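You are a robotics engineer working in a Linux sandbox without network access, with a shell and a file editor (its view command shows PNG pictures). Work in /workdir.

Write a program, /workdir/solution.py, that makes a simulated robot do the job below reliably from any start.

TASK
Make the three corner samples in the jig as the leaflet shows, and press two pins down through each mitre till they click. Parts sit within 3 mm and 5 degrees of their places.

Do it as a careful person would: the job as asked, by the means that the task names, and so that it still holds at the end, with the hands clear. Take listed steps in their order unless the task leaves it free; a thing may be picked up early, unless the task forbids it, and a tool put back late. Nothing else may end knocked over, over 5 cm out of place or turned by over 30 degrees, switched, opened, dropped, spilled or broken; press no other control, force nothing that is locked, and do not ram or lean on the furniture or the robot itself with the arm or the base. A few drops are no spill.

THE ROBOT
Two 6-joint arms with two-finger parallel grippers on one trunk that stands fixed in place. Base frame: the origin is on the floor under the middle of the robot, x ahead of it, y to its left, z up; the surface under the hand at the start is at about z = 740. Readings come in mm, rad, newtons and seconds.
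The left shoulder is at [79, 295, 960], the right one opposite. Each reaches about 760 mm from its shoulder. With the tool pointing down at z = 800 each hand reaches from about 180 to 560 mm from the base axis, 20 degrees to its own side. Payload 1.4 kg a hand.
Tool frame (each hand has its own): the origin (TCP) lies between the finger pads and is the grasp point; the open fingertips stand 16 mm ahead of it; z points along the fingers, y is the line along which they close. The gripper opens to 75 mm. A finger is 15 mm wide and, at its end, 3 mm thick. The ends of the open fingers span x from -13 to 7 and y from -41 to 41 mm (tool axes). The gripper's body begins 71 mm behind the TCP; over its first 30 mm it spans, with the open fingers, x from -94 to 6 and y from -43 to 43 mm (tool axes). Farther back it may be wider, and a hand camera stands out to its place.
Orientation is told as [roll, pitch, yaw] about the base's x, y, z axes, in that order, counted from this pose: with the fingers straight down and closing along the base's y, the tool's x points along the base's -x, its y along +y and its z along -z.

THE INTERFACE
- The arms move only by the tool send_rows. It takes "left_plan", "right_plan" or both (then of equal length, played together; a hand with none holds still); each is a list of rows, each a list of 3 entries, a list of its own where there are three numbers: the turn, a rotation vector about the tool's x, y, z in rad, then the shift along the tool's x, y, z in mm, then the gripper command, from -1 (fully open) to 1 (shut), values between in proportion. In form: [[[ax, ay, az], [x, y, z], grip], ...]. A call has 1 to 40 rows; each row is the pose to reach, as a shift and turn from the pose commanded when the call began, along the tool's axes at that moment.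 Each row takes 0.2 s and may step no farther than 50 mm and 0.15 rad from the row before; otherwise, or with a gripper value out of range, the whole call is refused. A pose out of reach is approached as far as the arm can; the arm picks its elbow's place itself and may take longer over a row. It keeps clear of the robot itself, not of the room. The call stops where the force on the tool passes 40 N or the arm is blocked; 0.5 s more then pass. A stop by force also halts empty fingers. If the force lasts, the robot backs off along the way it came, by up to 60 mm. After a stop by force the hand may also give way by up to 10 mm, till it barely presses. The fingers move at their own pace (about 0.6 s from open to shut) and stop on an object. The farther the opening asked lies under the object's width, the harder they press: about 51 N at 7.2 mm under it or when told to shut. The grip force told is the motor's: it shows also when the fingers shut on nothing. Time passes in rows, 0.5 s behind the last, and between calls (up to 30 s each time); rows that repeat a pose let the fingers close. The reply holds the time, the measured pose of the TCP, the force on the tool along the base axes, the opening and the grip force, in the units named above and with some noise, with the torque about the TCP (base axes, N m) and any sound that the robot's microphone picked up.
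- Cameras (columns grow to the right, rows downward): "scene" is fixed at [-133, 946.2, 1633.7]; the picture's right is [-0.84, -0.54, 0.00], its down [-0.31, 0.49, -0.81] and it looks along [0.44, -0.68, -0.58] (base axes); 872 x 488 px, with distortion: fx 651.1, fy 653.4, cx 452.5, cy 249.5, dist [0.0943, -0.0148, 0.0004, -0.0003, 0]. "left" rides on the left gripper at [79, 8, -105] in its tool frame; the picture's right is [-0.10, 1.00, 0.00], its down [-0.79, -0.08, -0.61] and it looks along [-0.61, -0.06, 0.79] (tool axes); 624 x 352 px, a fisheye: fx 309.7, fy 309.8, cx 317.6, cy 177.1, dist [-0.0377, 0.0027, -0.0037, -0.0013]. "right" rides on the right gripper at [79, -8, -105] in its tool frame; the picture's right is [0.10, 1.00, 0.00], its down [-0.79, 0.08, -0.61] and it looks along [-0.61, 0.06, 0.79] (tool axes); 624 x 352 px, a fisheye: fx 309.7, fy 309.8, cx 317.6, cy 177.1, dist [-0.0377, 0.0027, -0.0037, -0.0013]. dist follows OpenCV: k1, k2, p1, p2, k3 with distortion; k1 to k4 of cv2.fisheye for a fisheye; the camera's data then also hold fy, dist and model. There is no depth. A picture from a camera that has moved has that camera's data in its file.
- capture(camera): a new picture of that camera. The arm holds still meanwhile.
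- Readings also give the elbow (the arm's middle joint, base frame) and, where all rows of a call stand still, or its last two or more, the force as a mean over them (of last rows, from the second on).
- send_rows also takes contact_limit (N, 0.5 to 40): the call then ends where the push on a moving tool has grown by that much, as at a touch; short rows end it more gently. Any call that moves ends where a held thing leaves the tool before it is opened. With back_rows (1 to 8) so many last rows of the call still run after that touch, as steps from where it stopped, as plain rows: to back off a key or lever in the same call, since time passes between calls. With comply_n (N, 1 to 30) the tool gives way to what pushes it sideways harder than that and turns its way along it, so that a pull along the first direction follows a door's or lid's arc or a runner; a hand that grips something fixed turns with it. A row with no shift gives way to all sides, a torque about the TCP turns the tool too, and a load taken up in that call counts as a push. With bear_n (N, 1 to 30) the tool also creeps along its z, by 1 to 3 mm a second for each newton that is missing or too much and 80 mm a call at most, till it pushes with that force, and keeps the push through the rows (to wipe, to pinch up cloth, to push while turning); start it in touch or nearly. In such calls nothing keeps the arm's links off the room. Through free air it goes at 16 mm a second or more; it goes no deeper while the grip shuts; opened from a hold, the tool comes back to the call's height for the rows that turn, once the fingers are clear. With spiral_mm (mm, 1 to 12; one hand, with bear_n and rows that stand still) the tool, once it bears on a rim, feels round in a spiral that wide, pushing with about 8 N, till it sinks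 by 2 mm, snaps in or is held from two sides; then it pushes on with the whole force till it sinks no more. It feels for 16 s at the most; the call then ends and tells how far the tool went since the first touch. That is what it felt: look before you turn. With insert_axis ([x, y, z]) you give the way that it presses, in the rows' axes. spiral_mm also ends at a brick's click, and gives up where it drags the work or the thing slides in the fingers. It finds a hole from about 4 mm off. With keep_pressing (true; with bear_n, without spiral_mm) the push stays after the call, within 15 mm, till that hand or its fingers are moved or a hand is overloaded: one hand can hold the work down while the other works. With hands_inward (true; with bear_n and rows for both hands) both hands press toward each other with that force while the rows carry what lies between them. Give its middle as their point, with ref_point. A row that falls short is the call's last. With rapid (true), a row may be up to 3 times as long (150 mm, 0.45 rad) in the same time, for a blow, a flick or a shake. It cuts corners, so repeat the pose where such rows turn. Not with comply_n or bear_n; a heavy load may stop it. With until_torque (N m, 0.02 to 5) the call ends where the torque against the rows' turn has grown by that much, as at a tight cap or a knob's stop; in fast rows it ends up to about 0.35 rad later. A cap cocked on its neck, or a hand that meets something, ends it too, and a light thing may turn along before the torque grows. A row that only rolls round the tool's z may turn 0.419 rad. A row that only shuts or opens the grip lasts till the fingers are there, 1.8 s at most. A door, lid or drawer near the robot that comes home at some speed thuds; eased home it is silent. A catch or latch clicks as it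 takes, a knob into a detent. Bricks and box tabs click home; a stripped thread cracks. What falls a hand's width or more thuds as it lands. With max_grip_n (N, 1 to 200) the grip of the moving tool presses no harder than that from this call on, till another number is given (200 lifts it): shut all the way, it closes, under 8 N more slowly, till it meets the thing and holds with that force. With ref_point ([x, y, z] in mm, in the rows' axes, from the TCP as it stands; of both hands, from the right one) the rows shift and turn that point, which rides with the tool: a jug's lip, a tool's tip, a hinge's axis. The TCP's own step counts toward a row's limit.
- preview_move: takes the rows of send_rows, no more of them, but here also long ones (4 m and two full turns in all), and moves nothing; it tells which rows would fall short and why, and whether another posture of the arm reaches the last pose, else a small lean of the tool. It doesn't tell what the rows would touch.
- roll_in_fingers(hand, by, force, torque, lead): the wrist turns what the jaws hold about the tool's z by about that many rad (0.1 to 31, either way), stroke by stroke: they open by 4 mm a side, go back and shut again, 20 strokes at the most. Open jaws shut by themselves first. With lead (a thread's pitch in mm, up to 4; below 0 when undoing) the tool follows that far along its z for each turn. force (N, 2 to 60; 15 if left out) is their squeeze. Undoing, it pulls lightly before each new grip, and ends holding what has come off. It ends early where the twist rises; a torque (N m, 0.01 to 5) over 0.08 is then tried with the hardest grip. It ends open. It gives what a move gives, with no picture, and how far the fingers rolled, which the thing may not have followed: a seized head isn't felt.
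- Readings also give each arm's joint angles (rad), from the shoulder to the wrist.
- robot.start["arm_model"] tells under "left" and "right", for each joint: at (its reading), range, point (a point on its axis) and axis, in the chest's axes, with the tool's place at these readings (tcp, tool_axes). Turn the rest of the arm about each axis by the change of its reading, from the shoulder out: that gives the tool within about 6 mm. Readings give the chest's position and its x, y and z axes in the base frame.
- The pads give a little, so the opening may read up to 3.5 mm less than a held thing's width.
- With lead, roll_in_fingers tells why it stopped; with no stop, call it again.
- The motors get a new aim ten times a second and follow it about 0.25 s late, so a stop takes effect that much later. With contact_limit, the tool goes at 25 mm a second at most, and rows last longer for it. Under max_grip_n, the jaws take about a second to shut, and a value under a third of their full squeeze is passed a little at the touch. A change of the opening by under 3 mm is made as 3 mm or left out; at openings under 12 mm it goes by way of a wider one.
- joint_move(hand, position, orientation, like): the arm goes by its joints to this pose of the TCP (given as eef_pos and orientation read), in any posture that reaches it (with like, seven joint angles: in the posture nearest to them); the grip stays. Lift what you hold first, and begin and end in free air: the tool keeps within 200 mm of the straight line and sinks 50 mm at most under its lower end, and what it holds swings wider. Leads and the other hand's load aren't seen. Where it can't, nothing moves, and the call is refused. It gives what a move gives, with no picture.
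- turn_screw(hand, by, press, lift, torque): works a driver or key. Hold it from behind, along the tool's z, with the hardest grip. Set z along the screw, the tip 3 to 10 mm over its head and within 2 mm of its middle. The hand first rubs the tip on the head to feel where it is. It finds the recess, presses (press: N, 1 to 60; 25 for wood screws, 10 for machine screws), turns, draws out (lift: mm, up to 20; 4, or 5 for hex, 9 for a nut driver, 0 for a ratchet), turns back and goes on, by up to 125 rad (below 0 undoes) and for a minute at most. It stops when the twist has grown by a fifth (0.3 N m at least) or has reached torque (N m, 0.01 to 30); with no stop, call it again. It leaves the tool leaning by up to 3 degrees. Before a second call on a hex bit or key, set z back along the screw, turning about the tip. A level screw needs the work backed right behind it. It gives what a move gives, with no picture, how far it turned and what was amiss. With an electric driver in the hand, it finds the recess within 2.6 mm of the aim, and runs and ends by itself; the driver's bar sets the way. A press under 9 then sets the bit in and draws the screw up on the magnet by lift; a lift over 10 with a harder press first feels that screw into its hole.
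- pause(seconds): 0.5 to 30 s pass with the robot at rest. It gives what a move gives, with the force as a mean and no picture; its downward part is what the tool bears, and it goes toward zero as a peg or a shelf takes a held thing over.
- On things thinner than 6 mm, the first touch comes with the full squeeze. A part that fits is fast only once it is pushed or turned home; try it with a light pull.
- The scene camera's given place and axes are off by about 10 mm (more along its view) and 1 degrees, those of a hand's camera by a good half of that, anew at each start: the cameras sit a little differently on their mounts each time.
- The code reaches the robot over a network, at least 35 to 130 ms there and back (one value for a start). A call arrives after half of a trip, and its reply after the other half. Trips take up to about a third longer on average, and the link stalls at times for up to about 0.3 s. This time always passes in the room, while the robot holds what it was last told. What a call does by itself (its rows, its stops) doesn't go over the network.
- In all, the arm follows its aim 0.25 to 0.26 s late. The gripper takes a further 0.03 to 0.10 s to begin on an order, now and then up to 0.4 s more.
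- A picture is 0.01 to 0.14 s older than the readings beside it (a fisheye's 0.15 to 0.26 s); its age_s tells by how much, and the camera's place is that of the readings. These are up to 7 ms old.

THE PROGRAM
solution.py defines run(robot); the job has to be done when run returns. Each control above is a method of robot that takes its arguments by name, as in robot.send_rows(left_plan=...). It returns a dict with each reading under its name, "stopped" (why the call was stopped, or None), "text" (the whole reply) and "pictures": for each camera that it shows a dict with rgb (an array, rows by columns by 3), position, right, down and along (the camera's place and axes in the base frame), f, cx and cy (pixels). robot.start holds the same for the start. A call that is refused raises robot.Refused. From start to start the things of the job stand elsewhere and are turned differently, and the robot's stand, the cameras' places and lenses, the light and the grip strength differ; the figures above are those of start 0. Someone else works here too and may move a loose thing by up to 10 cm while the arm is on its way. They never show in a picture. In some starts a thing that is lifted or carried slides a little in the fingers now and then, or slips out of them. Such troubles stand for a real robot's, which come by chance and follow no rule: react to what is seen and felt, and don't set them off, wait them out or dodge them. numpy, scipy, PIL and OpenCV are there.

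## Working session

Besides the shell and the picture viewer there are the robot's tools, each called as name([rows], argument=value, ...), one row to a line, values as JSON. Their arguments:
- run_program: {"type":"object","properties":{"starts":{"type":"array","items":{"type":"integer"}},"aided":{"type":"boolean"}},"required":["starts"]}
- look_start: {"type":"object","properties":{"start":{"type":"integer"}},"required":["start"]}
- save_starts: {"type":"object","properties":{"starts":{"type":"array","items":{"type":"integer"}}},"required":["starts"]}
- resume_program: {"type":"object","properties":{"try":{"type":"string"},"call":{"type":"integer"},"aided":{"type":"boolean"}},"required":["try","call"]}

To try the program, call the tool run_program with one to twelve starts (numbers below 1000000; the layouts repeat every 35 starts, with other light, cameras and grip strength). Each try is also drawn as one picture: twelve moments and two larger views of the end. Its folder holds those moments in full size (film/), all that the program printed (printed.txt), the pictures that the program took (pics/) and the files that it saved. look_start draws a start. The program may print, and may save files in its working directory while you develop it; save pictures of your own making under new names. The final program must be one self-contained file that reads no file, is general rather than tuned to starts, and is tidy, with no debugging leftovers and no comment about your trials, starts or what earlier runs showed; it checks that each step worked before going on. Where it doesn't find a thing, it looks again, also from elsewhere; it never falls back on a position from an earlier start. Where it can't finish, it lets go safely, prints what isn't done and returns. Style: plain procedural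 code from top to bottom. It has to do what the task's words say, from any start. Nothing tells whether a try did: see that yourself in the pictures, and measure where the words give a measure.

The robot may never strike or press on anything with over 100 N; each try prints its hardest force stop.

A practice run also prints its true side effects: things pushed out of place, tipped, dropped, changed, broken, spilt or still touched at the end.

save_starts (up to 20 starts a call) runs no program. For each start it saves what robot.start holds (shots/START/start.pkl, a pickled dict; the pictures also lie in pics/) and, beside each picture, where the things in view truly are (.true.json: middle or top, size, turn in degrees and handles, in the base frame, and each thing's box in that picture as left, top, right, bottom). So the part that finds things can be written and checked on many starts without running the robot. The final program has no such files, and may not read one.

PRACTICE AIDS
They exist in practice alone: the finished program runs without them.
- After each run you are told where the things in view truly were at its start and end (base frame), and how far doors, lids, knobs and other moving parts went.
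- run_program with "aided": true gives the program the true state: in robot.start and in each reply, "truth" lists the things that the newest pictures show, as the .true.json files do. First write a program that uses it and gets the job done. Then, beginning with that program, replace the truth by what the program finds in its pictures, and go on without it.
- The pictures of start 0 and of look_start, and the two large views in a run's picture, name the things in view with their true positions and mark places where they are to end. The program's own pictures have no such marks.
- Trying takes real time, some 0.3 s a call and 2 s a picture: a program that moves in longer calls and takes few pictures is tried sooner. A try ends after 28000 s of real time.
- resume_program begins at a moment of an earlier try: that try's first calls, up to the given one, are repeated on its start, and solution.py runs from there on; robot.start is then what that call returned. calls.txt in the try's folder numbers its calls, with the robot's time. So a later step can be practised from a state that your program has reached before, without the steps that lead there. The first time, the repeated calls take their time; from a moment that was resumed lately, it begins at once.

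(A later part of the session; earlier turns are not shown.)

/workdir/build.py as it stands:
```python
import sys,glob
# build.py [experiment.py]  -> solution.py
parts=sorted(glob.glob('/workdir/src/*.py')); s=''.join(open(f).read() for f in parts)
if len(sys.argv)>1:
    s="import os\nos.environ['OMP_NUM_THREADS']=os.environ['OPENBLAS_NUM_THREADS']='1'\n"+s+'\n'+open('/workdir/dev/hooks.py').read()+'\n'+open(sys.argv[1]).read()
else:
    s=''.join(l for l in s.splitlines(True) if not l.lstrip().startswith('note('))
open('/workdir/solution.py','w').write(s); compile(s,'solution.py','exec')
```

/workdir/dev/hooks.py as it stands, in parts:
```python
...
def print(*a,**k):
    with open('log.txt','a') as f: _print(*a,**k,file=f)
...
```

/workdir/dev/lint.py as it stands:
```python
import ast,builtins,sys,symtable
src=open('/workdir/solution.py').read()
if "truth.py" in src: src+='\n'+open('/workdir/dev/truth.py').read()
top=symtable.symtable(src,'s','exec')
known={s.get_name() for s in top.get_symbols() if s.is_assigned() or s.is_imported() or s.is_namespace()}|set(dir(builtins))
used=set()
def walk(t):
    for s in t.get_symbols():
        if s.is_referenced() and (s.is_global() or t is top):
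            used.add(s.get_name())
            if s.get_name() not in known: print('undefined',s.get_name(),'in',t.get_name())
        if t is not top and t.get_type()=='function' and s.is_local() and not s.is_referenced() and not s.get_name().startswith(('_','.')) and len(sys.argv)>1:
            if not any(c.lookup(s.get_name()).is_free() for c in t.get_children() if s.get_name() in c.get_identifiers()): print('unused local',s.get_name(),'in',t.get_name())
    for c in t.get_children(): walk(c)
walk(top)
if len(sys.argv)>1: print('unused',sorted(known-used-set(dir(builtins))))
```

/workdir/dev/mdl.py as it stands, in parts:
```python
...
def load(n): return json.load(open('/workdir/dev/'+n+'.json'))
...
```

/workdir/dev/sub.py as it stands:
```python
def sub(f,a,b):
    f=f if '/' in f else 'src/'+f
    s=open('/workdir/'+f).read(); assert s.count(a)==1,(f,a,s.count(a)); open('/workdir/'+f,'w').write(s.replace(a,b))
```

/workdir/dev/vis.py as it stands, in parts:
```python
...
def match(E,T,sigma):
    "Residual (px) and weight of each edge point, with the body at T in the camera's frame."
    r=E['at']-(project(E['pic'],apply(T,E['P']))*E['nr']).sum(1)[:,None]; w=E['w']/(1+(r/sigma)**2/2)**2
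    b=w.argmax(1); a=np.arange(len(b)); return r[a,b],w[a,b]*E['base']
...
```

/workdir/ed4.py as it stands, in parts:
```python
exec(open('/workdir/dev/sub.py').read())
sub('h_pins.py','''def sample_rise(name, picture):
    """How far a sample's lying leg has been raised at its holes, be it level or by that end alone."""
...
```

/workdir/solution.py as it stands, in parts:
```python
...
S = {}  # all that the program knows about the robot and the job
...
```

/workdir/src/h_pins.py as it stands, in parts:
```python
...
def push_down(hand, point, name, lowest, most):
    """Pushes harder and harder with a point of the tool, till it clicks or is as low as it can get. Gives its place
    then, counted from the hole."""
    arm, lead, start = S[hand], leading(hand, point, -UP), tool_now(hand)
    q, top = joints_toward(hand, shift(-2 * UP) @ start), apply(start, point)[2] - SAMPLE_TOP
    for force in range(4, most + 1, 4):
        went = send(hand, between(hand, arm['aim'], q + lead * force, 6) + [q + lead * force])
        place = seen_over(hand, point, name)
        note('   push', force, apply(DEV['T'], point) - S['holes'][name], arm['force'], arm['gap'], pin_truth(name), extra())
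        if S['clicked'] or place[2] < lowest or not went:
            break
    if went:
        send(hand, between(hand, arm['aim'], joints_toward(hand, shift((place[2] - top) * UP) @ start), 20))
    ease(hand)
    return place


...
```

View /workdir/tmp/sheet.png

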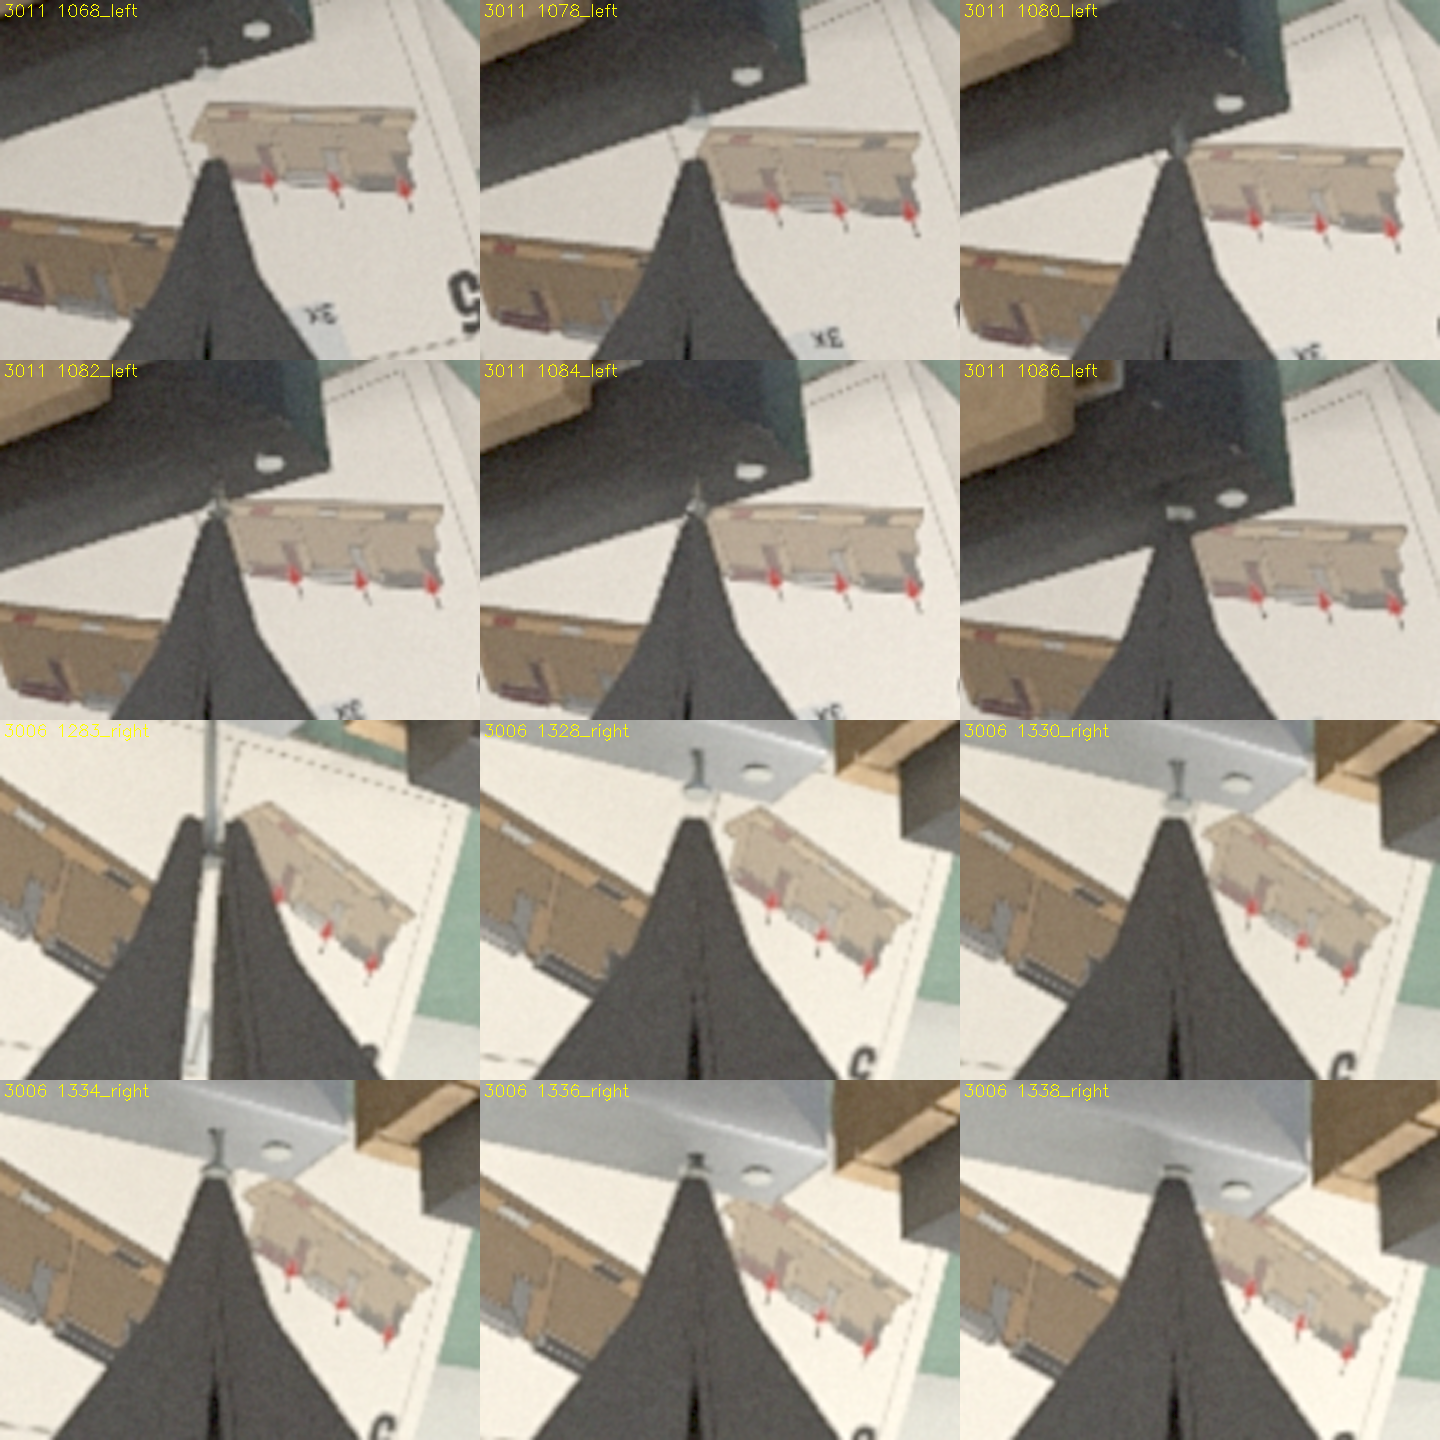

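```bash
cd /workdir && cat > t161.py <<'EOF'
import cv2,numpy as np,glob
L=[f'runs/056_start3006/pics/{n}_right.png' for n in (1246,1250,1253)]
for s in range(3001,3013): L.append(sorted(glob.glob(f'runs/056_start{s}/pics/*.png'),key=lambda f:int(f.split('/')[-1].split('_')[0]))[-1])
ims=[]
for f in L:
    im=cv2.resize(cv2.imread(f)[125:200,270:370],(280,210),interpolation=cv2.INTER_CUBIC); im=(255*(im/255.)**0.6).astype(np.uint8); cv2.putText(im,f[14:18]+' '+f.split('/')[-1][:-4],(3,16),0,0.5,(0,255,255),1); ims.append(im)
cv2.imwrite('tmp/sheet.png',np.vstack([np.hstack(ims[i:i+5]) for i in range(0,15,5)]))
EOF
python t161.py; cat > t162.py <<'EOF'
import glob,re,numpy as np
z=[];zn=[]
for run in sorted(glob.glob('runs/055*')+glob.glob('runs/053*')):
    L=open(run+'/log.txt').read().split('\n')
    for i,l in enumerate(L):
        if re.match(r'\s+pressed \d+ True',l) and L[i-1].lstrip().startswith('push'):
            g=lambda s:[float(x) for x in re.search(r'\[(.*?)\]',s)[1].split()]
            z.append((g(L[i-1])[2],int(L[i-1].split()[1]),'snap' in L[i-1]))
            if L[i-2].lstrip().startswith('push'): zn.append(g(L[i-2])[2])
z=np.array(z); print(len(z),'height at click',np.percentile(z[:,0],[0,5,25,50,75,90,95,100]).round(2)); print(np.sort(z[:,0])[-15:]); print('force',np.unique(z[:,1],return_counts=True)); print('lowest before click',np.sort(zn)[:15])
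EOF
python t162.py
```

```text
141 height at click [0.08 0.81 1.46 1.78 2.03 2.3  3.41 4.93]
[2.3  2.33 2.52 2.56 2.76 2.92 2.99 3.41 3.42 3.44 3.46 3.46 3.47 3.77
 4.93]
force (array([ 8., 12., 16., 20., 24.]), array([ 33, 104,   2,   1,   1]))
lowest before click [0.94 1.   2.48 2.62 3.03 3.06 3.1  3.28 3.44 3.57 3.62 3.66 3.68 3.69
 3.69]
```

View /workdir/tmp/sheet.png

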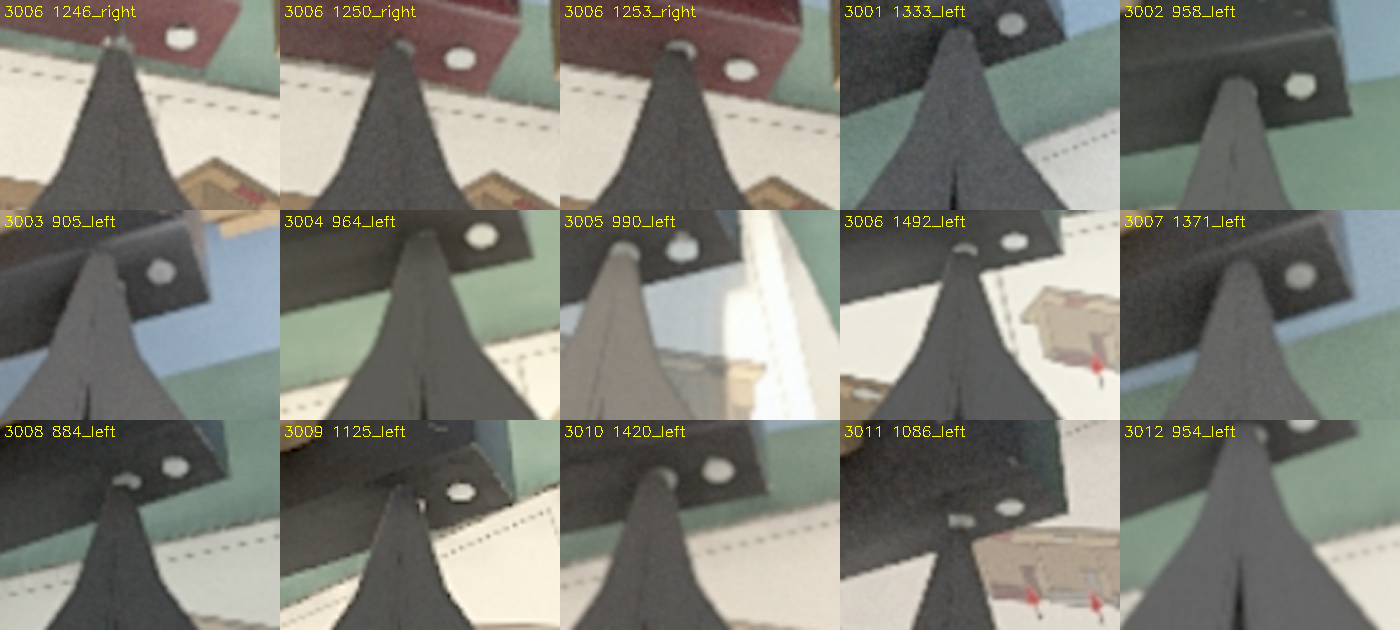

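```bash
cd /workdir && cat > t163.py <<'EOF'
import glob,re,numpy as np
for run in sorted(glob.glob('runs/055*')+glob.glob('runs/053*')):
    L=open(run+'/log.txt').read().split('\n'); name=None
    for i,l in enumerate(L):
        if l.startswith('pin ('): name=l[:22]
        if re.match(r'\s+pressed \d+ True',l) and L[i-1].lstrip().startswith('push'):
            g=lambda s:[float(x) for x in re.search(r'\[(.*?)\]',s)[1].split()]
            if g(L[i-1])[2]>2.9: print(run,name); print('\n'.join(x[:130] for x in L[i-3:i+1]))
EOF
python t163.py; python - <<'EOF'
import glob,pickle,collections
# true heights of seated pins in the last truth lists of the aided runs
import sys
for run in sorted(glob.glob('/workdir/runs/055*')+glob.glob('/workdir/runs/053*')):
    seen={}
    for f in sorted(glob.glob(run+'/c[0-9]*.pkl'))[-130:]:
        for t in pickle.load(open(f,'rb'))['truth'] or []:
            if t['name']=='corner pin' and 840<t['centre'][2]<870 and t['tilt']<6: seen[round(t['centre'][1]/4)]=(t['centre'][1],t['centre'][2])
    print(run[-12:],sorted(seen.values()))
EOF
```

```text
runs/053_start496 pin ('red', 0) ('right
   dip 106 [-0.87 -0.57  7.37] [-0.1  0.7  2.5] | 
   push 4 [-0.4  -0.3   7.14] [-1.1 -0.5  5.3] 0.0 |  
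   push 8 [-2.58 -1.04  4.93] [2.  1.6 7.1] 0.0 |  heard: snap
   pressed 108 True | 
runs/053_start508 pin ('grey', 0) ('left
   dip 180 [ 0.09 -0.14  8.07] [-2.2  0.7  0.4] | 
   push 4 [ 0.63 -0.35  7.94] [-0.9  0.8  4. ] 0.0 |  
   push 8 [-0.25  0.17  3.42] [0.  0.2 7.3] 0.0 |  heard: snap
   pressed 182 True | 
runs/053_start519 pin ('red', 1) ('right
   dip 211 [-1.21 -0.68  7.54] [-2.1 -0.7  1. ] | 
   push 4 [-0.84 -0.56  7.17] [0.1 0.1 5.9] 0.0 |  
   push 8 [-3.04 -1.45  3.41] [0.4 1.4 7.4] 0.0 |  heard: snap
   pressed 213 True | 
runs/053_start524 pin ('black', 0) ('lef
   dip 161 [-0.96 -0.13  6.74] [-0.9 -0.3  0.1] | 
   push 4 [-0.69 -0.05  6.5 ] [-0.4  0.6  5.6] 0.0 |  
   push 8 [-2.67  0.77  3.46] [0.  0.2 6. ] 0.0 |  heard: snap
   pressed 163 True | 
runs/055_start539 pin ('grey', 0) ('left
   dip 211 [-0.35  0.13  7.44] [-0.9  0.4  0.1] | 
   push 4 [0.3  0.16 7.27] [ 0.7 -0.1  5.7] 0.0 |  
   push 8 [-2.14  1.03  2.92] [ 0.2 -0.6  6.9] 0.0 |  heard: snap
   pressed 213 True True | 
runs/055_start541 pin ('black', 0) ('lef
   dip 190 [-0.78  0.29  7.11] [-2.7  0.6  0.3] | 
   push 4 [-0.1   0.43  6.93] [ 2.5 -0.4  6.5] 0.0 |  
   push 8 [-2.57  0.78  3.47] [-0.2  0.8  5.9] 0.0 |  heard: snap
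   pressed 192 True True | 
runs/055_start543 pin ('red', 1) ('right
   dip 224 [-0.87 -0.27  8.3 ] [-1.  -1.2  1.3] | 
   push 4 [ 0.01 -0.1   8.14] [-0.6 -0.5  4.4] 0.0 |  
   push 8 [-2.02 -1.02  3.46] [0.5 0.7 6.7] 0.0 |  heard: snap
   pressed 226 True True | 
runs/055_start572 pin ('black', 0) ('lef
   dip 188 [-1.24  0.53  7.46] [0.  0.7 0.5] | 
   push 4 [-0.82  0.5   7.28] [-1.2  0.6  4.3] 0.0 |  
   push 8 [-3.09  1.2   3.44] [ 1.4 -0.7  6.8] 0.0 |  heard: snap
   pressed 190 True True | 
runs/055_start574 pin ('red', 1) ('right
   dip 242 [-0.76 -0.6   8.57] [-0.6 -1.   0.8] | 
   push 4 [ 0.26 -0.04  8.39] [-0.9 -0.7  4.4] 0.0 |  
   push 8 [-1.67 -0.84  3.77] [-3.3  0.1  6.4] 0.0 |  heard: snap
   pressed 244 True True | 
runs/055_start576 pin ('black', 1) ('lef
   dip 254 [-0.56  0.01  6.96] [2.  0.7 2.1] | 
   push 4 [-0.87  0.12  6.84] [-1.4 -0.1  3.2] 0.0 |  
   push 8 [-1.59  0.3   2.99] [1.4 0.  8.7] 0.0 |  heard: snap
   pressed 256 True True | 
053_start491 [(-174.0, 865.0), (-173.0, 849.0), (-164.0, 850.0), (-48.0, 849.0), (-39.0, 849.0), (77.0, 849.0), (85.0, 859.0), (87.0, 849.0)]
053_start493 [(-226.0, 849.0), (-217.0, 849.0), (-101.0, 849.0), (-91.0, 855.0), (24.0, 849.0), (33.0, 849.0), (35.0, 860.0)]
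053_start494 [(-23.0, 851.0), (101.0, 855.0), (102.0, 849.0), (111.0, 849.0), (226.0, 862.0), (227.0, 849.0), (236.0, 849.0)]
053_start496 [(-78.0, 849.0), (-77.0, 858.0), (-69.0, 850.0), (48.0, 849.0), (57.0, 849.0), (173.0, 851.0), (181.0, 855.0), (182.0, 849.0)]
053_start501 [(-123.0, 854.0), (-122.0, 854.0), (2.0, 849.0), (3.0, 849.0), (10.0, 859.0), (11.0, 855.0), (127.0, 849.0), (136.0, 849.0)]
053_start503 [(-273.0, 849.0), (-264.0, 849.0), (-148.0, 849.0), (-139.0, 849.0), (-138.0, 850.0), (-23.0, 851.0), (-14.0, 849.0), (-13.0, 849.0)]
053_start506 [(-23.0, 850.0), (-14.0, 849.0), (101.0, 849.0), (102.0, 849.0), (111.0, 851.0), (227.0, 854.0), (236.0, 849.0)]
053_start508 [(-79.0, 849.0), (-70.0, 852.0), (-69.0, 849.0), (45.0, 855.0), (46.0, 849.0), (55.0, 851.0), (171.0, 849.0), (180.0, 849.0)]
053_start510 [(-121.0, 849.0), (-112.0, 849.0), (3.0, 849.0), (13.0, 849.0), (129.0, 849.0), (137.0, 849.0)]
053_start519 [(-24.0, 851.0), (-14.0, 851.0), (102.0, 849.0), (111.0, 849.0), (227.0, 849.0), (236.0, 849.0)]
053_start521 [(-173.0, 849.0), (-164.0, 850.0), (-48.0, 849.0), (77.0, 849.0), (78.0, 857.0), (87.0, 849.0)]
053_start524 [(-121.0, 849.0), (-112.0, 849.0), (4.0, 849.0), (13.0, 850.0), (129.0, 849.0), (138.0, 851.0), (139.0, 859.0)]
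055_start529 [(-21.0, 855.0), (105.0, 849.0), (114.0, 849.0), (115.0, 858.0), (229.0, 855.0), (230.0, 849.0), (239.0, 850.0)]
055_start536 [(-123.0, 849.0), (-122.0, 855.0), (-114.0, 849.0), (2.0, 850.0), (3.0, 850.0), (12.0, 849.0), (128.0, 849.0), (137.0, 850.0)]
055_start537 [(-124.0, 849.0), (-115.0, 849.0), (1.0, 849.0), (10.0, 849.0), (11.0, 849.0), (126.0, 849.0), (135.0, 849.0)]
055_start539 [(-24.0, 849.0), (101.0, 849.0), (102.0, 849.0), (110.0, 850.0), (226.0, 849.0), (227.0, 853.0), (235.0, 851.0)]
055_start541 [(-22.0, 855.0), (-21.0, 861.0), (-13.0, 850.0), (103.0, 849.0), (113.0, 849.0), (228.0, 849.0), (237.0, 851.0), (238.0, 851.0)]
055_start543 [(-71.0, 851.0), (-69.0, 858.0), (-62.0, 850.0), (54.0, 849.0), (63.0, 849.0), (178.0, 867.0), (179.0, 860.0), (188.0, 849.0)]
055_start556 [(-173.0, 849.0), (-164.0, 849.0), (-48.0, 849.0), (-39.0, 849.0), (77.0, 849.0), (78.0, 858.0), (85.0, 863.0), (86.0, 849.0)]
055_start561 [(-174.0, 859.0), (-173.0, 849.0), (-164.0, 849.0), (-48.0, 849.0), (77.0, 849.0), (78.0, 858.0), (85.0, 855.0), (86.0, 849.0)]
055_start563 [(-224.0, 849.0), (-215.0, 849.0), (-213.0, 851.0), (-99.0, 849.0), (-97.0, 859.0), (-90.0, 850.0), (26.0, 856.0), (27.0, 849.0), (36.0, 849.0)]
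055_start572 [(-126.0, 860.0), (-125.0, 855.0), (0.0, 849.0), (9.0, 849.0), (125.0, 849.0), (133.0, 850.0), (134.0, 850.0)]
055_start574 [(-20.0, 856.0), (104.0, 850.0), (113.0, 850.0), (229.0, 853.0), (230.0, 850.0), (239.0, 849.0)]
055_start576 [(-24.0, 850.0), (101.0, 849.0), (102.0, 859.0), (109.0, 856.0), (110.0, 849.0), (226.0, 850.0), (234.0, 858.0), (235.0, 849.0)]
```

```bash
cd /workdir && cat > ed5.py <<'EOF'
exec(open('/workdir/dev/sub.py').read())
sub('h_pins.py','''    """Pushes harder and harder with a point of the tool, till it clicks or is as low as it can get. Gives its place
    then, counted from the hole."""''','''    """Pushes harder and harder with a point of the tool, till the pin has clicked and its head is down, or till the
    point is as low as it can get. Gives its place then, counted from the hole."""''')
sub('h_pins.py',"if S['clicked'] or place[2] < lowest or not went:","if S['clicked'] and (place[2] < 2.2 or force >= 16) or place[2] < lowest or not went:")
EOF
python ed5.py && mkdir -p src_bak57 && cp src/* src_bak57/ && python build.py && python dev/lint.py; cp solution.py tidy_057.py; diff tidy_056.py solution.py; grep -n -i "open(\|pickle\|DEV\|trial\|layout\|earlier run\|truth" solution.py | head; sed -n 1,22p solution.py
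```

```text
2195,2196c2195,2196
<     """Pushes harder and harder with a point of the tool, till it clicks or is as low as it can get. Gives its place
<     then, counted from the hole."""
---
>     """Pushes harder and harder with a point of the tool, till the pin has clicked and its head is down, or till the
>     point is as low as it can get. Gives its place then, counted from the hole."""
2202c2202
<         if S['clicked'] or place[2] < lowest or not went:
---
>         if S['clicked'] and (place[2] < 2.2 or force >= 16) or place[2] < lowest or not went:
"""Makes three mitred corner samples in the pinning jig and pins them.

Lengths are in mm. The world frame is the job board's: its origin is the middle of the board's top, x points away
from the robot and y to the robot's left. Every picture of a hand's camera is matched against a solid model of the
board, which tells where the hand truly is; legs and pins are measured in the same pictures.
"""
import cv2
import numpy as np
from scipy.ndimage import correlate, gaussian_filter, map_coordinates, median_filter
from scipy.optimize import least_squares
from scipy.spatial import ConvexHull
from scipy.spatial.transform import Rotation

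S = {}  # all that the program knows about the robot and the job
HANDS = ('left', 'right')
SIDE = {'left': 1.0, 'right': -1.0}
OTHER = {'left': 'right', 'right': 'left'}
EYE = np.eye(4)
UP = np.array([0.0, 0.0, 1.0])


# ---------------------------------------------------------------- poses
```

run_program(starts=[3024,3025,3026,3027,3028,3029,3030,3031,3032,3033,3034,3035])

```text
start 3024: the program ran to its end; ended at 2400 s after 1754 calls; force stops 1, the hardest at 40 N; side effects: none; picture: runs/057_start3024/film.png
truly, at the start (base frame, mm): upright sample leg middle [527.0, 347.0, 799.0], turned 3.0 degrees; lying sample leg middle [467.0, 84.0, 764.0], turned 57.0 degrees; upright sample leg middle [730.0, 469.0, 799.0], turned -141.0 degrees; lying sample leg middle [534.0, -309.0, 764.0], turned 88.0 degrees; upright sample leg middle [581.0, 398.0, 799.0], turned 38.0 degrees; lying sample leg middle [509.0, -130.0, 764.0], turned -89.0 degrees; corner sample job board middle [580.0, 68.0, 757.0], turned -90.0 degrees; pinning jig middle [640.0, 68.0, 798.0], turned -90.0 degrees
truly, at the end (base frame, mm): upright sample leg middle [601.0, 230.0, 811.0], turned -90.0 degrees; lying sample leg middle [601.0, 195.0, 846.0], turned -90.0 degrees; upright sample leg middle [602.0, 105.0, 811.0], turned -90.0 degrees; lying sample leg middle [603.0, 70.0, 846.0], turned -89.0 degrees; upright sample leg middle [604.0, -20.0, 811.0], turned -89.0 degrees; lying sample leg middle [604.0, -55.0, 846.0], turned -90.0 degrees; keepsake button middle [433.0, 588.0, 750.0], turned -90.0 degrees; peg holder middle [433.0, 648.0, 744.0], turned -90.0 degrees; keepsake plate middle [433.0, 688.0, 750.0], turned -90.0 degrees
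All three samples are made and pinned.

start 3025: the program ran to its end; ended at 1095 s after 949 calls; force stops 0; side effects: none; picture: runs/057_start3025/film.png
truly, at the start (base frame, mm): upright sample leg middle [271.0, 123.0, 799.0], turned 174.0 degrees; lying sample leg middle [315.0, -270.0, 764.0], turned -177.0 degrees; upright sample leg middle [235.0, 297.0, 799.0], turned -63.0 degrees; lying sample leg middle [241.0, -114.0, 764.0], turned 29.0 degrees; upright sample leg middle [403.0, 225.0, 799.0], turned -103.0 degrees; lying sample leg middle [597.0, -364.0, 755.0], turned 111.0 degrees; pinning jig middle [440.0, -32.0, 798.0], turned -90.0 degrees; corner sample job board middle [380.0, -32.0, 757.0], turned -90.0 degrees; keepsake button middle [233.0, 488.0, 750.0], turned -90.0 degrees
truly, at the end (base frame, mm): upright sample leg middle [439.0, 128.0, 811.0], turned -90.0 degrees; lying sample leg middle [440.0, 93.0, 846.0], turned -90.0 degrees; upright sample leg middle [439.0, 3.0, 811.0], turned -90.0 degrees; lying sample leg middle [440.0, -32.0, 846.0], turned -90.0 degrees; upright sample leg middle [440.0, -122.0, 811.0], turned -90.0 degrees; lying sample leg middle [440.0, -158.0, 846.0], turned -90.0 degrees; corner pin middle [439.0, 136.0, 849.0], turned -71.0 degrees; corner pin middle [440.0, 11.0, 850.0], turned -87.0 degrees; corner pin middle [440.0, 2.0, 849.0], turned -93.0 degrees; corner pin middle [440.0, -114.0, 849.0], turned -104.0 degrees; corner pin middle [440.0, -123.0, 849.0], turned 154.0 degrees
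All three samples are made and pinned.

start 3026: the program ran to its end; ended at 1260 s after 1015 calls; force stops 0; side effects: none; picture: runs/057_start3026/film.png
truly, at the start (base frame, mm): upright sample leg middle [369.0, 300.0, 799.0], turned -95.0 degrees; lying sample leg middle [688.0, -293.0, 764.0], turned -78.0 degrees; upright sample leg middle [544.0, 346.0, 799.0], turned 12.0 degrees; lying sample leg middle [524.0, -210.0, 764.0], turned -5.0 degrees; upright sample leg middle [633.0, 457.0, 799.0], turned -119.0 degrees; lying sample leg middle [396.0, 166.0, 764.0], turned 71.0 degrees; corner sample job board middle [530.0, 68.0, 757.0], turned -90.0 degrees; pinning jig middle [590.0, 68.0, 798.0], turned -90.0 degrees
truly, at the end (base frame, mm): upright sample leg middle [568.0, 229.0, 811.0], turned -90.0 degrees; lying sample leg middle [568.0, 193.0, 846.0], turned -90.0 degrees; upright sample leg middle [569.0, 104.0, 811.0], turned -90.0 degrees; lying sample leg middle [569.0, 68.0, 846.0], turned -90.0 degrees; upright sample leg middle [570.0, -21.0, 811.0], turned -90.0 degrees; lying sample leg middle [570.0, -56.0, 846.0], turned -90.0 degrees; corner pin middle [568.0, 237.0, 849.0], turned -74.0 degrees
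All three samples are made and pinned.

start 3027: the program ran to its end; ended at 1122 s after 987 calls; force stops 0; side effects: none; picture: runs/057_start3027/film.png
truly, at the start (base frame, mm): upright sample leg middle [390.0, 322.0, 799.0], turned -43.0 degrees; lying sample leg middle [342.0, -425.0, 764.0], turned -24.0 degrees; upright sample leg middle [462.0, 257.0, 799.0], turned -32.0 degrees; lying sample leg middle [300.0, 8.0, 764.0], turned 96.0 degrees; upright sample leg middle [406.0, 190.0, 799.0], turned 36.0 degrees; lying sample leg middle [329.0, -137.0, 764.0], turned 76.0 degrees; corner sample job board middle [430.0, -32.0, 757.0], turned -90.0 degrees; pinning jig middle [490.0, -32.0, 798.0], turned -90.0 degrees; keepsake button middle [283.0, 488.0, 750.0], turned -90.0 degrees; peg holder middle [283.0, 548.0, 744.0], turned -90.0 degrees; keepsake plate middle [283.0, 588.0, 750.0], turned -90.0 degrees
truly, at the end (base frame, mm): upright sample leg middle [489.0, 128.0, 811.0], turned -90.0 degrees; lying sample leg middle [490.0, 93.0, 846.0], turned -90.0 degrees; upright sample leg middle [490.0, 3.0, 811.0], turned -90.0 degrees; lying sample leg middle [490.0, -32.0, 846.0], turned -90.0 degrees; upright sample leg middle [490.0, -122.0, 811.0], turned -90.0 degrees; lying sample leg middle [490.0, -157.0, 846.0], turned -90.0 degrees
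All three samples are made and pinned.

start 3028: the program ran to its end; ended at 1612 s after 1121 calls; force stops 0; side effects: none; picture: runs/057_start3028/film.png
truly, at the start (base frame, mm): upright sample leg middle [392.0, 378.0, 799.0], turned 79.0 degrees; lying sample leg middle [663.0, -357.0, 764.0], turned -60.0 degrees; upright sample leg middle [513.0, 27.0, 799.0], turned -128.0 degrees; lying sample leg middle [422.0, -394.0, 764.0], turned 8.0 degrees; upright sample leg middle [674.0, 107.0, 799.0], turned 63.0 degrees; lying sample leg middle [393.0, -44.0, 764.0], turned -100.0 degrees; corner sample job board middle [530.0, 18.0, 757.0], turned -90.0 degrees; pinning jig middle [590.0, 18.0, 798.0], turned -90.0 degrees
truly, at the end (base frame, mm): upright sample leg middle [556.0, 179.0, 811.0], turned -89.0 degrees; lying sample leg middle [556.0, 144.0, 846.0], turned -89.0 degrees; upright sample leg middle [558.0, 54.0, 811.0], turned -90.0 degrees; lying sample leg middle [558.0, 19.0, 846.0], turned -90.0 degrees; upright sample leg middle [560.0, -71.0, 811.0], turned -89.0 degrees; lying sample leg middle [560.0, -106.0, 846.0], turned -89.0 degrees
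All three samples are made and pinned.

start 3029: the program ran to its end; ended at 2541 s after 1199 calls; force stops 0; side effects: none; picture: runs/057_start3029/film.png
truly, at the start (base frame, mm): upright sample leg middle [385.0, 162.0, 799.0], turned 54.0 degrees; lying sample leg middle [226.0, -216.0, 764.0], turned -93.0 degrees; upright sample leg middle [315.0, 285.0, 799.0], turned -150.0 degrees; lying sample leg middle [272.0, -331.0, 764.0], turned 15.0 degrees; upright sample leg middle [265.0, 70.0, 799.0], turned 80.0 degrees; lying sample leg middle [251.0, -472.0, 758.0], turned 134.0 degrees; pinning jig middle [440.0, -82.0, 798.0], turned -90.0 degrees; corner sample job board middle [380.0, -82.0, 757.0], turned -90.0 degrees
truly, at the end (base frame, mm): upright sample leg middle [441.0, 78.0, 811.0], turned -90.0 degrees; lying sample leg middle [413.0, 48.0, 776.0], turned -90.0 degrees; upright sample leg middle [441.0, -47.0, 811.0], turned -90.0 degrees; lying sample leg middle [441.0, -82.0, 846.0], turned -90.0 degrees; upright sample leg middle [440.0, -172.0, 811.0], turned -90.0 degrees; lying sample leg middle [440.0, -207.0, 846.0], turned -90.0 degrees; corner pin middle [320.0, 18.0, 761.0], turned -90.0 degrees; corner pin middle [320.0, -22.0, 761.0], turned -90.0 degrees; keepsake button middle [233.0, 438.0, 750.0], turned -90.0 degrees; peg holder middle [233.0, 498.0, 744.0], turned -90.0 degrees; keepsake plate middle [233.0, 538.0, 750.0], turned -90.0 degrees
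Not done: the black lying leg is not in the jig; the black sample's outer pin is not home; the black sample's inner pin is not home.

start 3030: the program ran to its end; ended at 1695 s after 1223 calls; force stops 0; side effects: none; picture: runs/057_start3030/film.png
truly, at the start (base frame, mm): upright sample leg middle [672.0, 287.0, 799.0], turned 30.0 degrees; lying sample leg middle [488.0, -438.0, 764.0], turned -14.0 degrees; upright sample leg middle [580.0, 260.0, 799.0], turned -153.0 degrees; lying sample leg middle [398.0, -195.0, 764.0], turned 88.0 degrees; upright sample leg middle [525.0, 199.0, 799.0], turned 160.0 degrees; lying sample leg middle [664.0, -382.0, 764.0], turned 119.0 degrees; corner sample job board middle [530.0, -32.0, 757.0], turned -90.0 degrees; pinning jig middle [590.0, -32.0, 798.0], turned -90.0 degrees; keepsake button middle [383.0, 488.0, 750.0], turned -90.0 degrees
truly, at the end (base frame, mm): upright sample leg middle [555.0, 130.0, 811.0], turned -90.0 degrees; lying sample leg middle [555.0, 95.0, 846.0], turned -90.0 degrees; upright sample leg middle [555.0, 5.0, 811.0], turned -91.0 degrees; lying sample leg middle [555.0, -30.0, 846.0], turned -91.0 degrees; upright sample leg middle [554.0, -120.0, 811.0], turned -90.0 degrees; lying sample leg middle [555.0, -155.0, 846.0], turned -90.0 degrees; corner pin middle [555.0, 138.0, 849.0], turned -84.0 degrees; keepsake button middle [383.0, 488.0, 750.0], turned -90.0 degrees; peg holder middle [383.0, 548.0, 744.0], turned -90.0 degrees; keepsake plate middle [383.0, 588.0, 750.0], turned -90.0 degrees
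All three samples are made and pinned.

start 3031: the program ran to its end; ended at 1242 s after 1002 calls; force stops 0; side effects: none; picture: runs/057_start3031/film.png
truly, at the start (base frame, mm): upright sample leg middle [571.0, 355.0, 758.0], turned -6.0 degrees; lying sample leg middle [684.0, -460.0, 749.0], turned 115.0 degrees; upright sample leg middle [404.0, 70.0, 799.0], turned 8.0 degrees; lying sample leg middle [413.0, -300.0, 764.0], turned -40.0 degrees; upright sample leg middle [468.0, 165.0, 799.0], turned 17.0 degrees; lying sample leg middle [343.0, -514.0, 764.0], turned 154.0 degrees; corner sample job board middle [480.0, -132.0, 757.0], turned -90.0 degrees; pinning jig middle [540.0, -132.0, 798.0], turned -90.0 degrees; keepsake button middle [333.0, 388.0, 750.0], turned -90.0 degrees; peg holder middle [333.0, 448.0, 744.0], turned -90.0 degrees
truly, at the end (base frame, mm): upright sample leg middle [540.0, 28.0, 811.0], turned -90.0 degrees; lying sample leg middle [540.0, -8.0, 846.0], turned -90.0 degrees; upright sample leg middle [540.0, -97.0, 811.0], turned -90.0 degrees; lying sample leg middle [540.0, -132.0, 846.0], turned -91.0 degrees; upright sample leg middle [539.0, -222.0, 811.0], turned -90.0 degrees; lying sample leg middle [540.0, -258.0, 846.0], turned -90.0 degrees; keepsake button middle [333.0, 388.0, 750.0], turned -90.0 degrees; keepsake plate middle [333.0, 488.0, 750.0], turned -90.0 degrees; peg holder middle [333.0, 448.0, 744.0], turned -90.0 degrees
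All three samples are made and pinned.

start 3032: the program ran to its end; ended at 1138 s after 975 calls; force stops 0; side effects: none; picture: runs/057_start3032/film.png
truly, at the start (base frame, mm): upright sample leg middle [436.0, 274.0, 799.0], turned -112.0 degrees; lying sample leg middle [423.0, -277.0, 764.0], turned 138.0 degrees; upright sample leg middle [449.0, 90.0, 799.0], turned -4.0 degrees; lying sample leg middle [340.0, -256.0, 758.0], turned -85.0 degrees; upright sample leg middle [541.0, 208.0, 799.0], turned 75.0 degrees; lying sample leg middle [367.0, -132.0, 764.0], turned -62.0 degrees; corner sample job board middle [480.0, -82.0, 757.0], turned -90.0 degrees; pinning jig middle [540.0, -82.0, 798.0], turned -90.0 degrees; keepsake button middle [333.0, 438.0, 750.0], turned -90.0 degrees; peg holder middle [333.0, 498.0, 744.0], turned -90.0 degrees
truly, at the end (base frame, mm): upright sample leg middle [540.0, 78.0, 811.0], turned -90.0 degrees; lying sample leg middle [540.0, 43.0, 846.0], turned -90.0 degrees; upright sample leg middle [540.0, -47.0, 811.0], turned -90.0 degrees; lying sample leg middle [540.0, -82.0, 846.0], turned -90.0 degrees; upright sample leg middle [540.0, -172.0, 811.0], turned -90.0 degrees; lying sample leg middle [540.0, -208.0, 846.0], turned -90.0 degrees; keepsake button middle [333.0, 438.0, 750.0], turned -90.0 degrees; peg holder middle [333.0, 498.0, 744.0], turned -90.0 degrees
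All three samples are made and pinned.

start 3033: the program ran to its end; ended at 1169 s after 910 calls; force stops 0; side effects: none; picture: runs/057_start3033/film.png
truly, at the start (base frame, mm): upright sample leg middle [307.0, 207.0, 799.0], turned -158.0 degrees; lying sample leg middle [506.0, -513.0, 764.0], turned 83.0 degrees; upright sample leg middle [517.0, 245.0, 799.0], turned -72.0 degrees; lying sample leg middle [254.0, -320.0, 764.0], turned -90.0 degrees; upright sample leg middle [194.0, 127.0, 790.0], turned -171.0 degrees; lying sample leg middle [340.0, -523.0, 764.0], turned -179.0 degrees; pinning jig middle [440.0, -132.0, 798.0], turned -90.0 degrees; corner sample job board middle [380.0, -132.0, 757.0], turned -90.0 degrees; leaflet middle [707.0, -181.0, 873.0], turned -101.0 degrees; keepsake button middle [233.0, 388.0, 750.0], turned -90.0 degrees
truly, at the end (base frame, mm): upright sample leg middle [439.0, 28.0, 811.0], turned -90.0 degrees; lying sample leg middle [439.0, -7.0, 846.0], turned -90.0 degrees; upright sample leg middle [439.0, -97.0, 811.0], turned -90.0 degrees; lying sample leg middle [439.0, -133.0, 846.0], turned -90.0 degrees; upright sample leg middle [439.0, -222.0, 811.0], turned -90.0 degrees; lying sample leg middle [439.0, -258.0, 846.0], turned -90.0 degrees; corner pin middle [439.0, 36.0, 849.0], turned -83.0 degrees; keepsake button middle [233.0, 388.0, 750.0], turned -90.0 degrees; keepsake plate middle [233.0, 488.0, 750.0], turned -90.0 degrees; peg holder middle [233.0, 448.0, 744.0], turned -90.0 degrees; corner sample job board middle [380.0, -132.0, 757.0], turned -90.0 degrees; pinning jig middle [439.0, -132.0, 798.0], turned -90.0 degrees
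All three samples are made and pinned.

start 3034: the program ran to its end; ended at 1039 s after 853 calls; force stops 0; side effects: none; picture: runs/057_start3034/film.png
truly, at the start (base frame, mm): upright sample leg middle [563.0, 279.0, 799.0], turned 112.0 degrees; lying sample leg middle [501.0, -286.0, 764.0], turned -124.0 degrees; upright sample leg middle [446.0, 231.0, 799.0], turned -160.0 degrees; lying sample leg middle [287.0, -192.0, 764.0], turned -158.0 degrees; upright sample leg middle [342.0, 382.0, 799.0], turned -47.0 degrees; lying sample leg middle [269.0, -299.0, 764.0], turned -61.0 degrees; corner sample job board middle [430.0, -32.0, 757.0], turned -90.0 degrees; pinning jig middle [490.0, -32.0, 798.0], turned -90.0 degrees
truly, at the end (base frame, mm): upright sample leg middle [490.0, 128.0, 811.0], turned -90.0 degrees; lying sample leg middle [490.0, 93.0, 846.0], turned -90.0 degrees; upright sample leg middle [490.0, 3.0, 811.0], turned -90.0 degrees; lying sample leg middle [490.0, -32.0, 846.0], turned -90.0 degrees; upright sample leg middle [490.0, -122.0, 811.0], turned -90.0 degrees; lying sample leg middle [490.0, -157.0, 846.0], turned -90.0 degrees
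All three samples are made and pinned.

start 3035: the program ran to its end; ended at 997 s after 865 calls; force stops 0; side effects: none; picture: runs/057_start3035/film.png
truly, at the start (base frame, mm): upright sample leg middle [600.0, 357.0, 749.0], turned -38.0 degrees; lying sample leg middle [518.0, -364.0, 764.0], turned 73.0 degrees; upright sample leg middle [524.0, 172.0, 799.0], turned -12.0 degrees; lying sample leg middle [240.0, -367.0, 764.0], turned -17.0 degrees; upright sample leg middle [239.0, 18.0, 799.0], turned 178.0 degrees; lying sample leg middle [285.0, -261.0, 764.0], turned 177.0 degrees; pinning jig middle [440.0, 18.0, 798.0], turned -90.0 degrees; corner sample job board middle [380.0, 18.0, 757.0], turned -90.0 degrees; leaflet middle [696.0, -69.0, 873.0], turned -100.0 degrees
truly, at the end (base frame, mm): upright sample leg middle [440.0, 178.0, 811.0], turned -90.0 degrees; lying sample leg middle [440.0, 143.0, 846.0], turned -90.0 degrees; upright sample leg middle [440.0, 53.0, 811.0], turned -90.0 degrees; lying sample leg middle [440.0, 18.0, 846.0], turned -90.0 degrees; upright sample leg middle [440.0, -72.0, 811.0], turned -90.0 degrees; lying sample leg middle [440.0, -107.0, 846.0], turned -90.0 degrees; corner pin middle [440.0, 186.0, 849.0], turned -129.0 degrees
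All three samples are made and pinned.
```

```bash
cd /workdir; ls runs/057_start3029/film; ls runs/057_start3029/pics/*.png | wc -l; awk 'NR%40==0' runs/057_start3029/calls.txt | tr '\n' ';'; echo; grep -n -i "stop" runs/057_start3024/calls.txt | head
```

```text
00_0s.png
01_51s.png
02_132s.png
03_220s.png
04_353s.png
05_555s.png
06_892s.png
07_1115s.png
08_1394s.png
09_1731s.png
10_2146s.png
11_2541s.png
315
40 74.9 s capture;80 151.2 s capture;120 222.2 s send_rows;160 290.8 s capture;200 380.4 s send_rows;240 464.4 s send_rows;280 525.5 s send_rows;320 585.8 s joint_move;360 649.4 s capture;400 765.3 s joint_move;440 905.5 s joint_move;480 1024.7 s send_rows;520 1138.1 s send_rows;560 1282.3 s send_rows;600 1405.5 s send_rows;640 1501.7 s send_rows;680 1644.4 s joint_move;720 1778.5 s joint_move;760 1894.1 s joint_move;800 2014.7 s capture;840 2143.6 s joint_move;880 2237.4 s send_rows;920 2269.4 s joint_move;960 2308.2 s joint_move;1000 2346.9 s send_rows;1040 2385.2 s send_rows;1080 2421.8 s send_rows;1120 2459.4 s send_rows;1160 2498.0 s capture;
```

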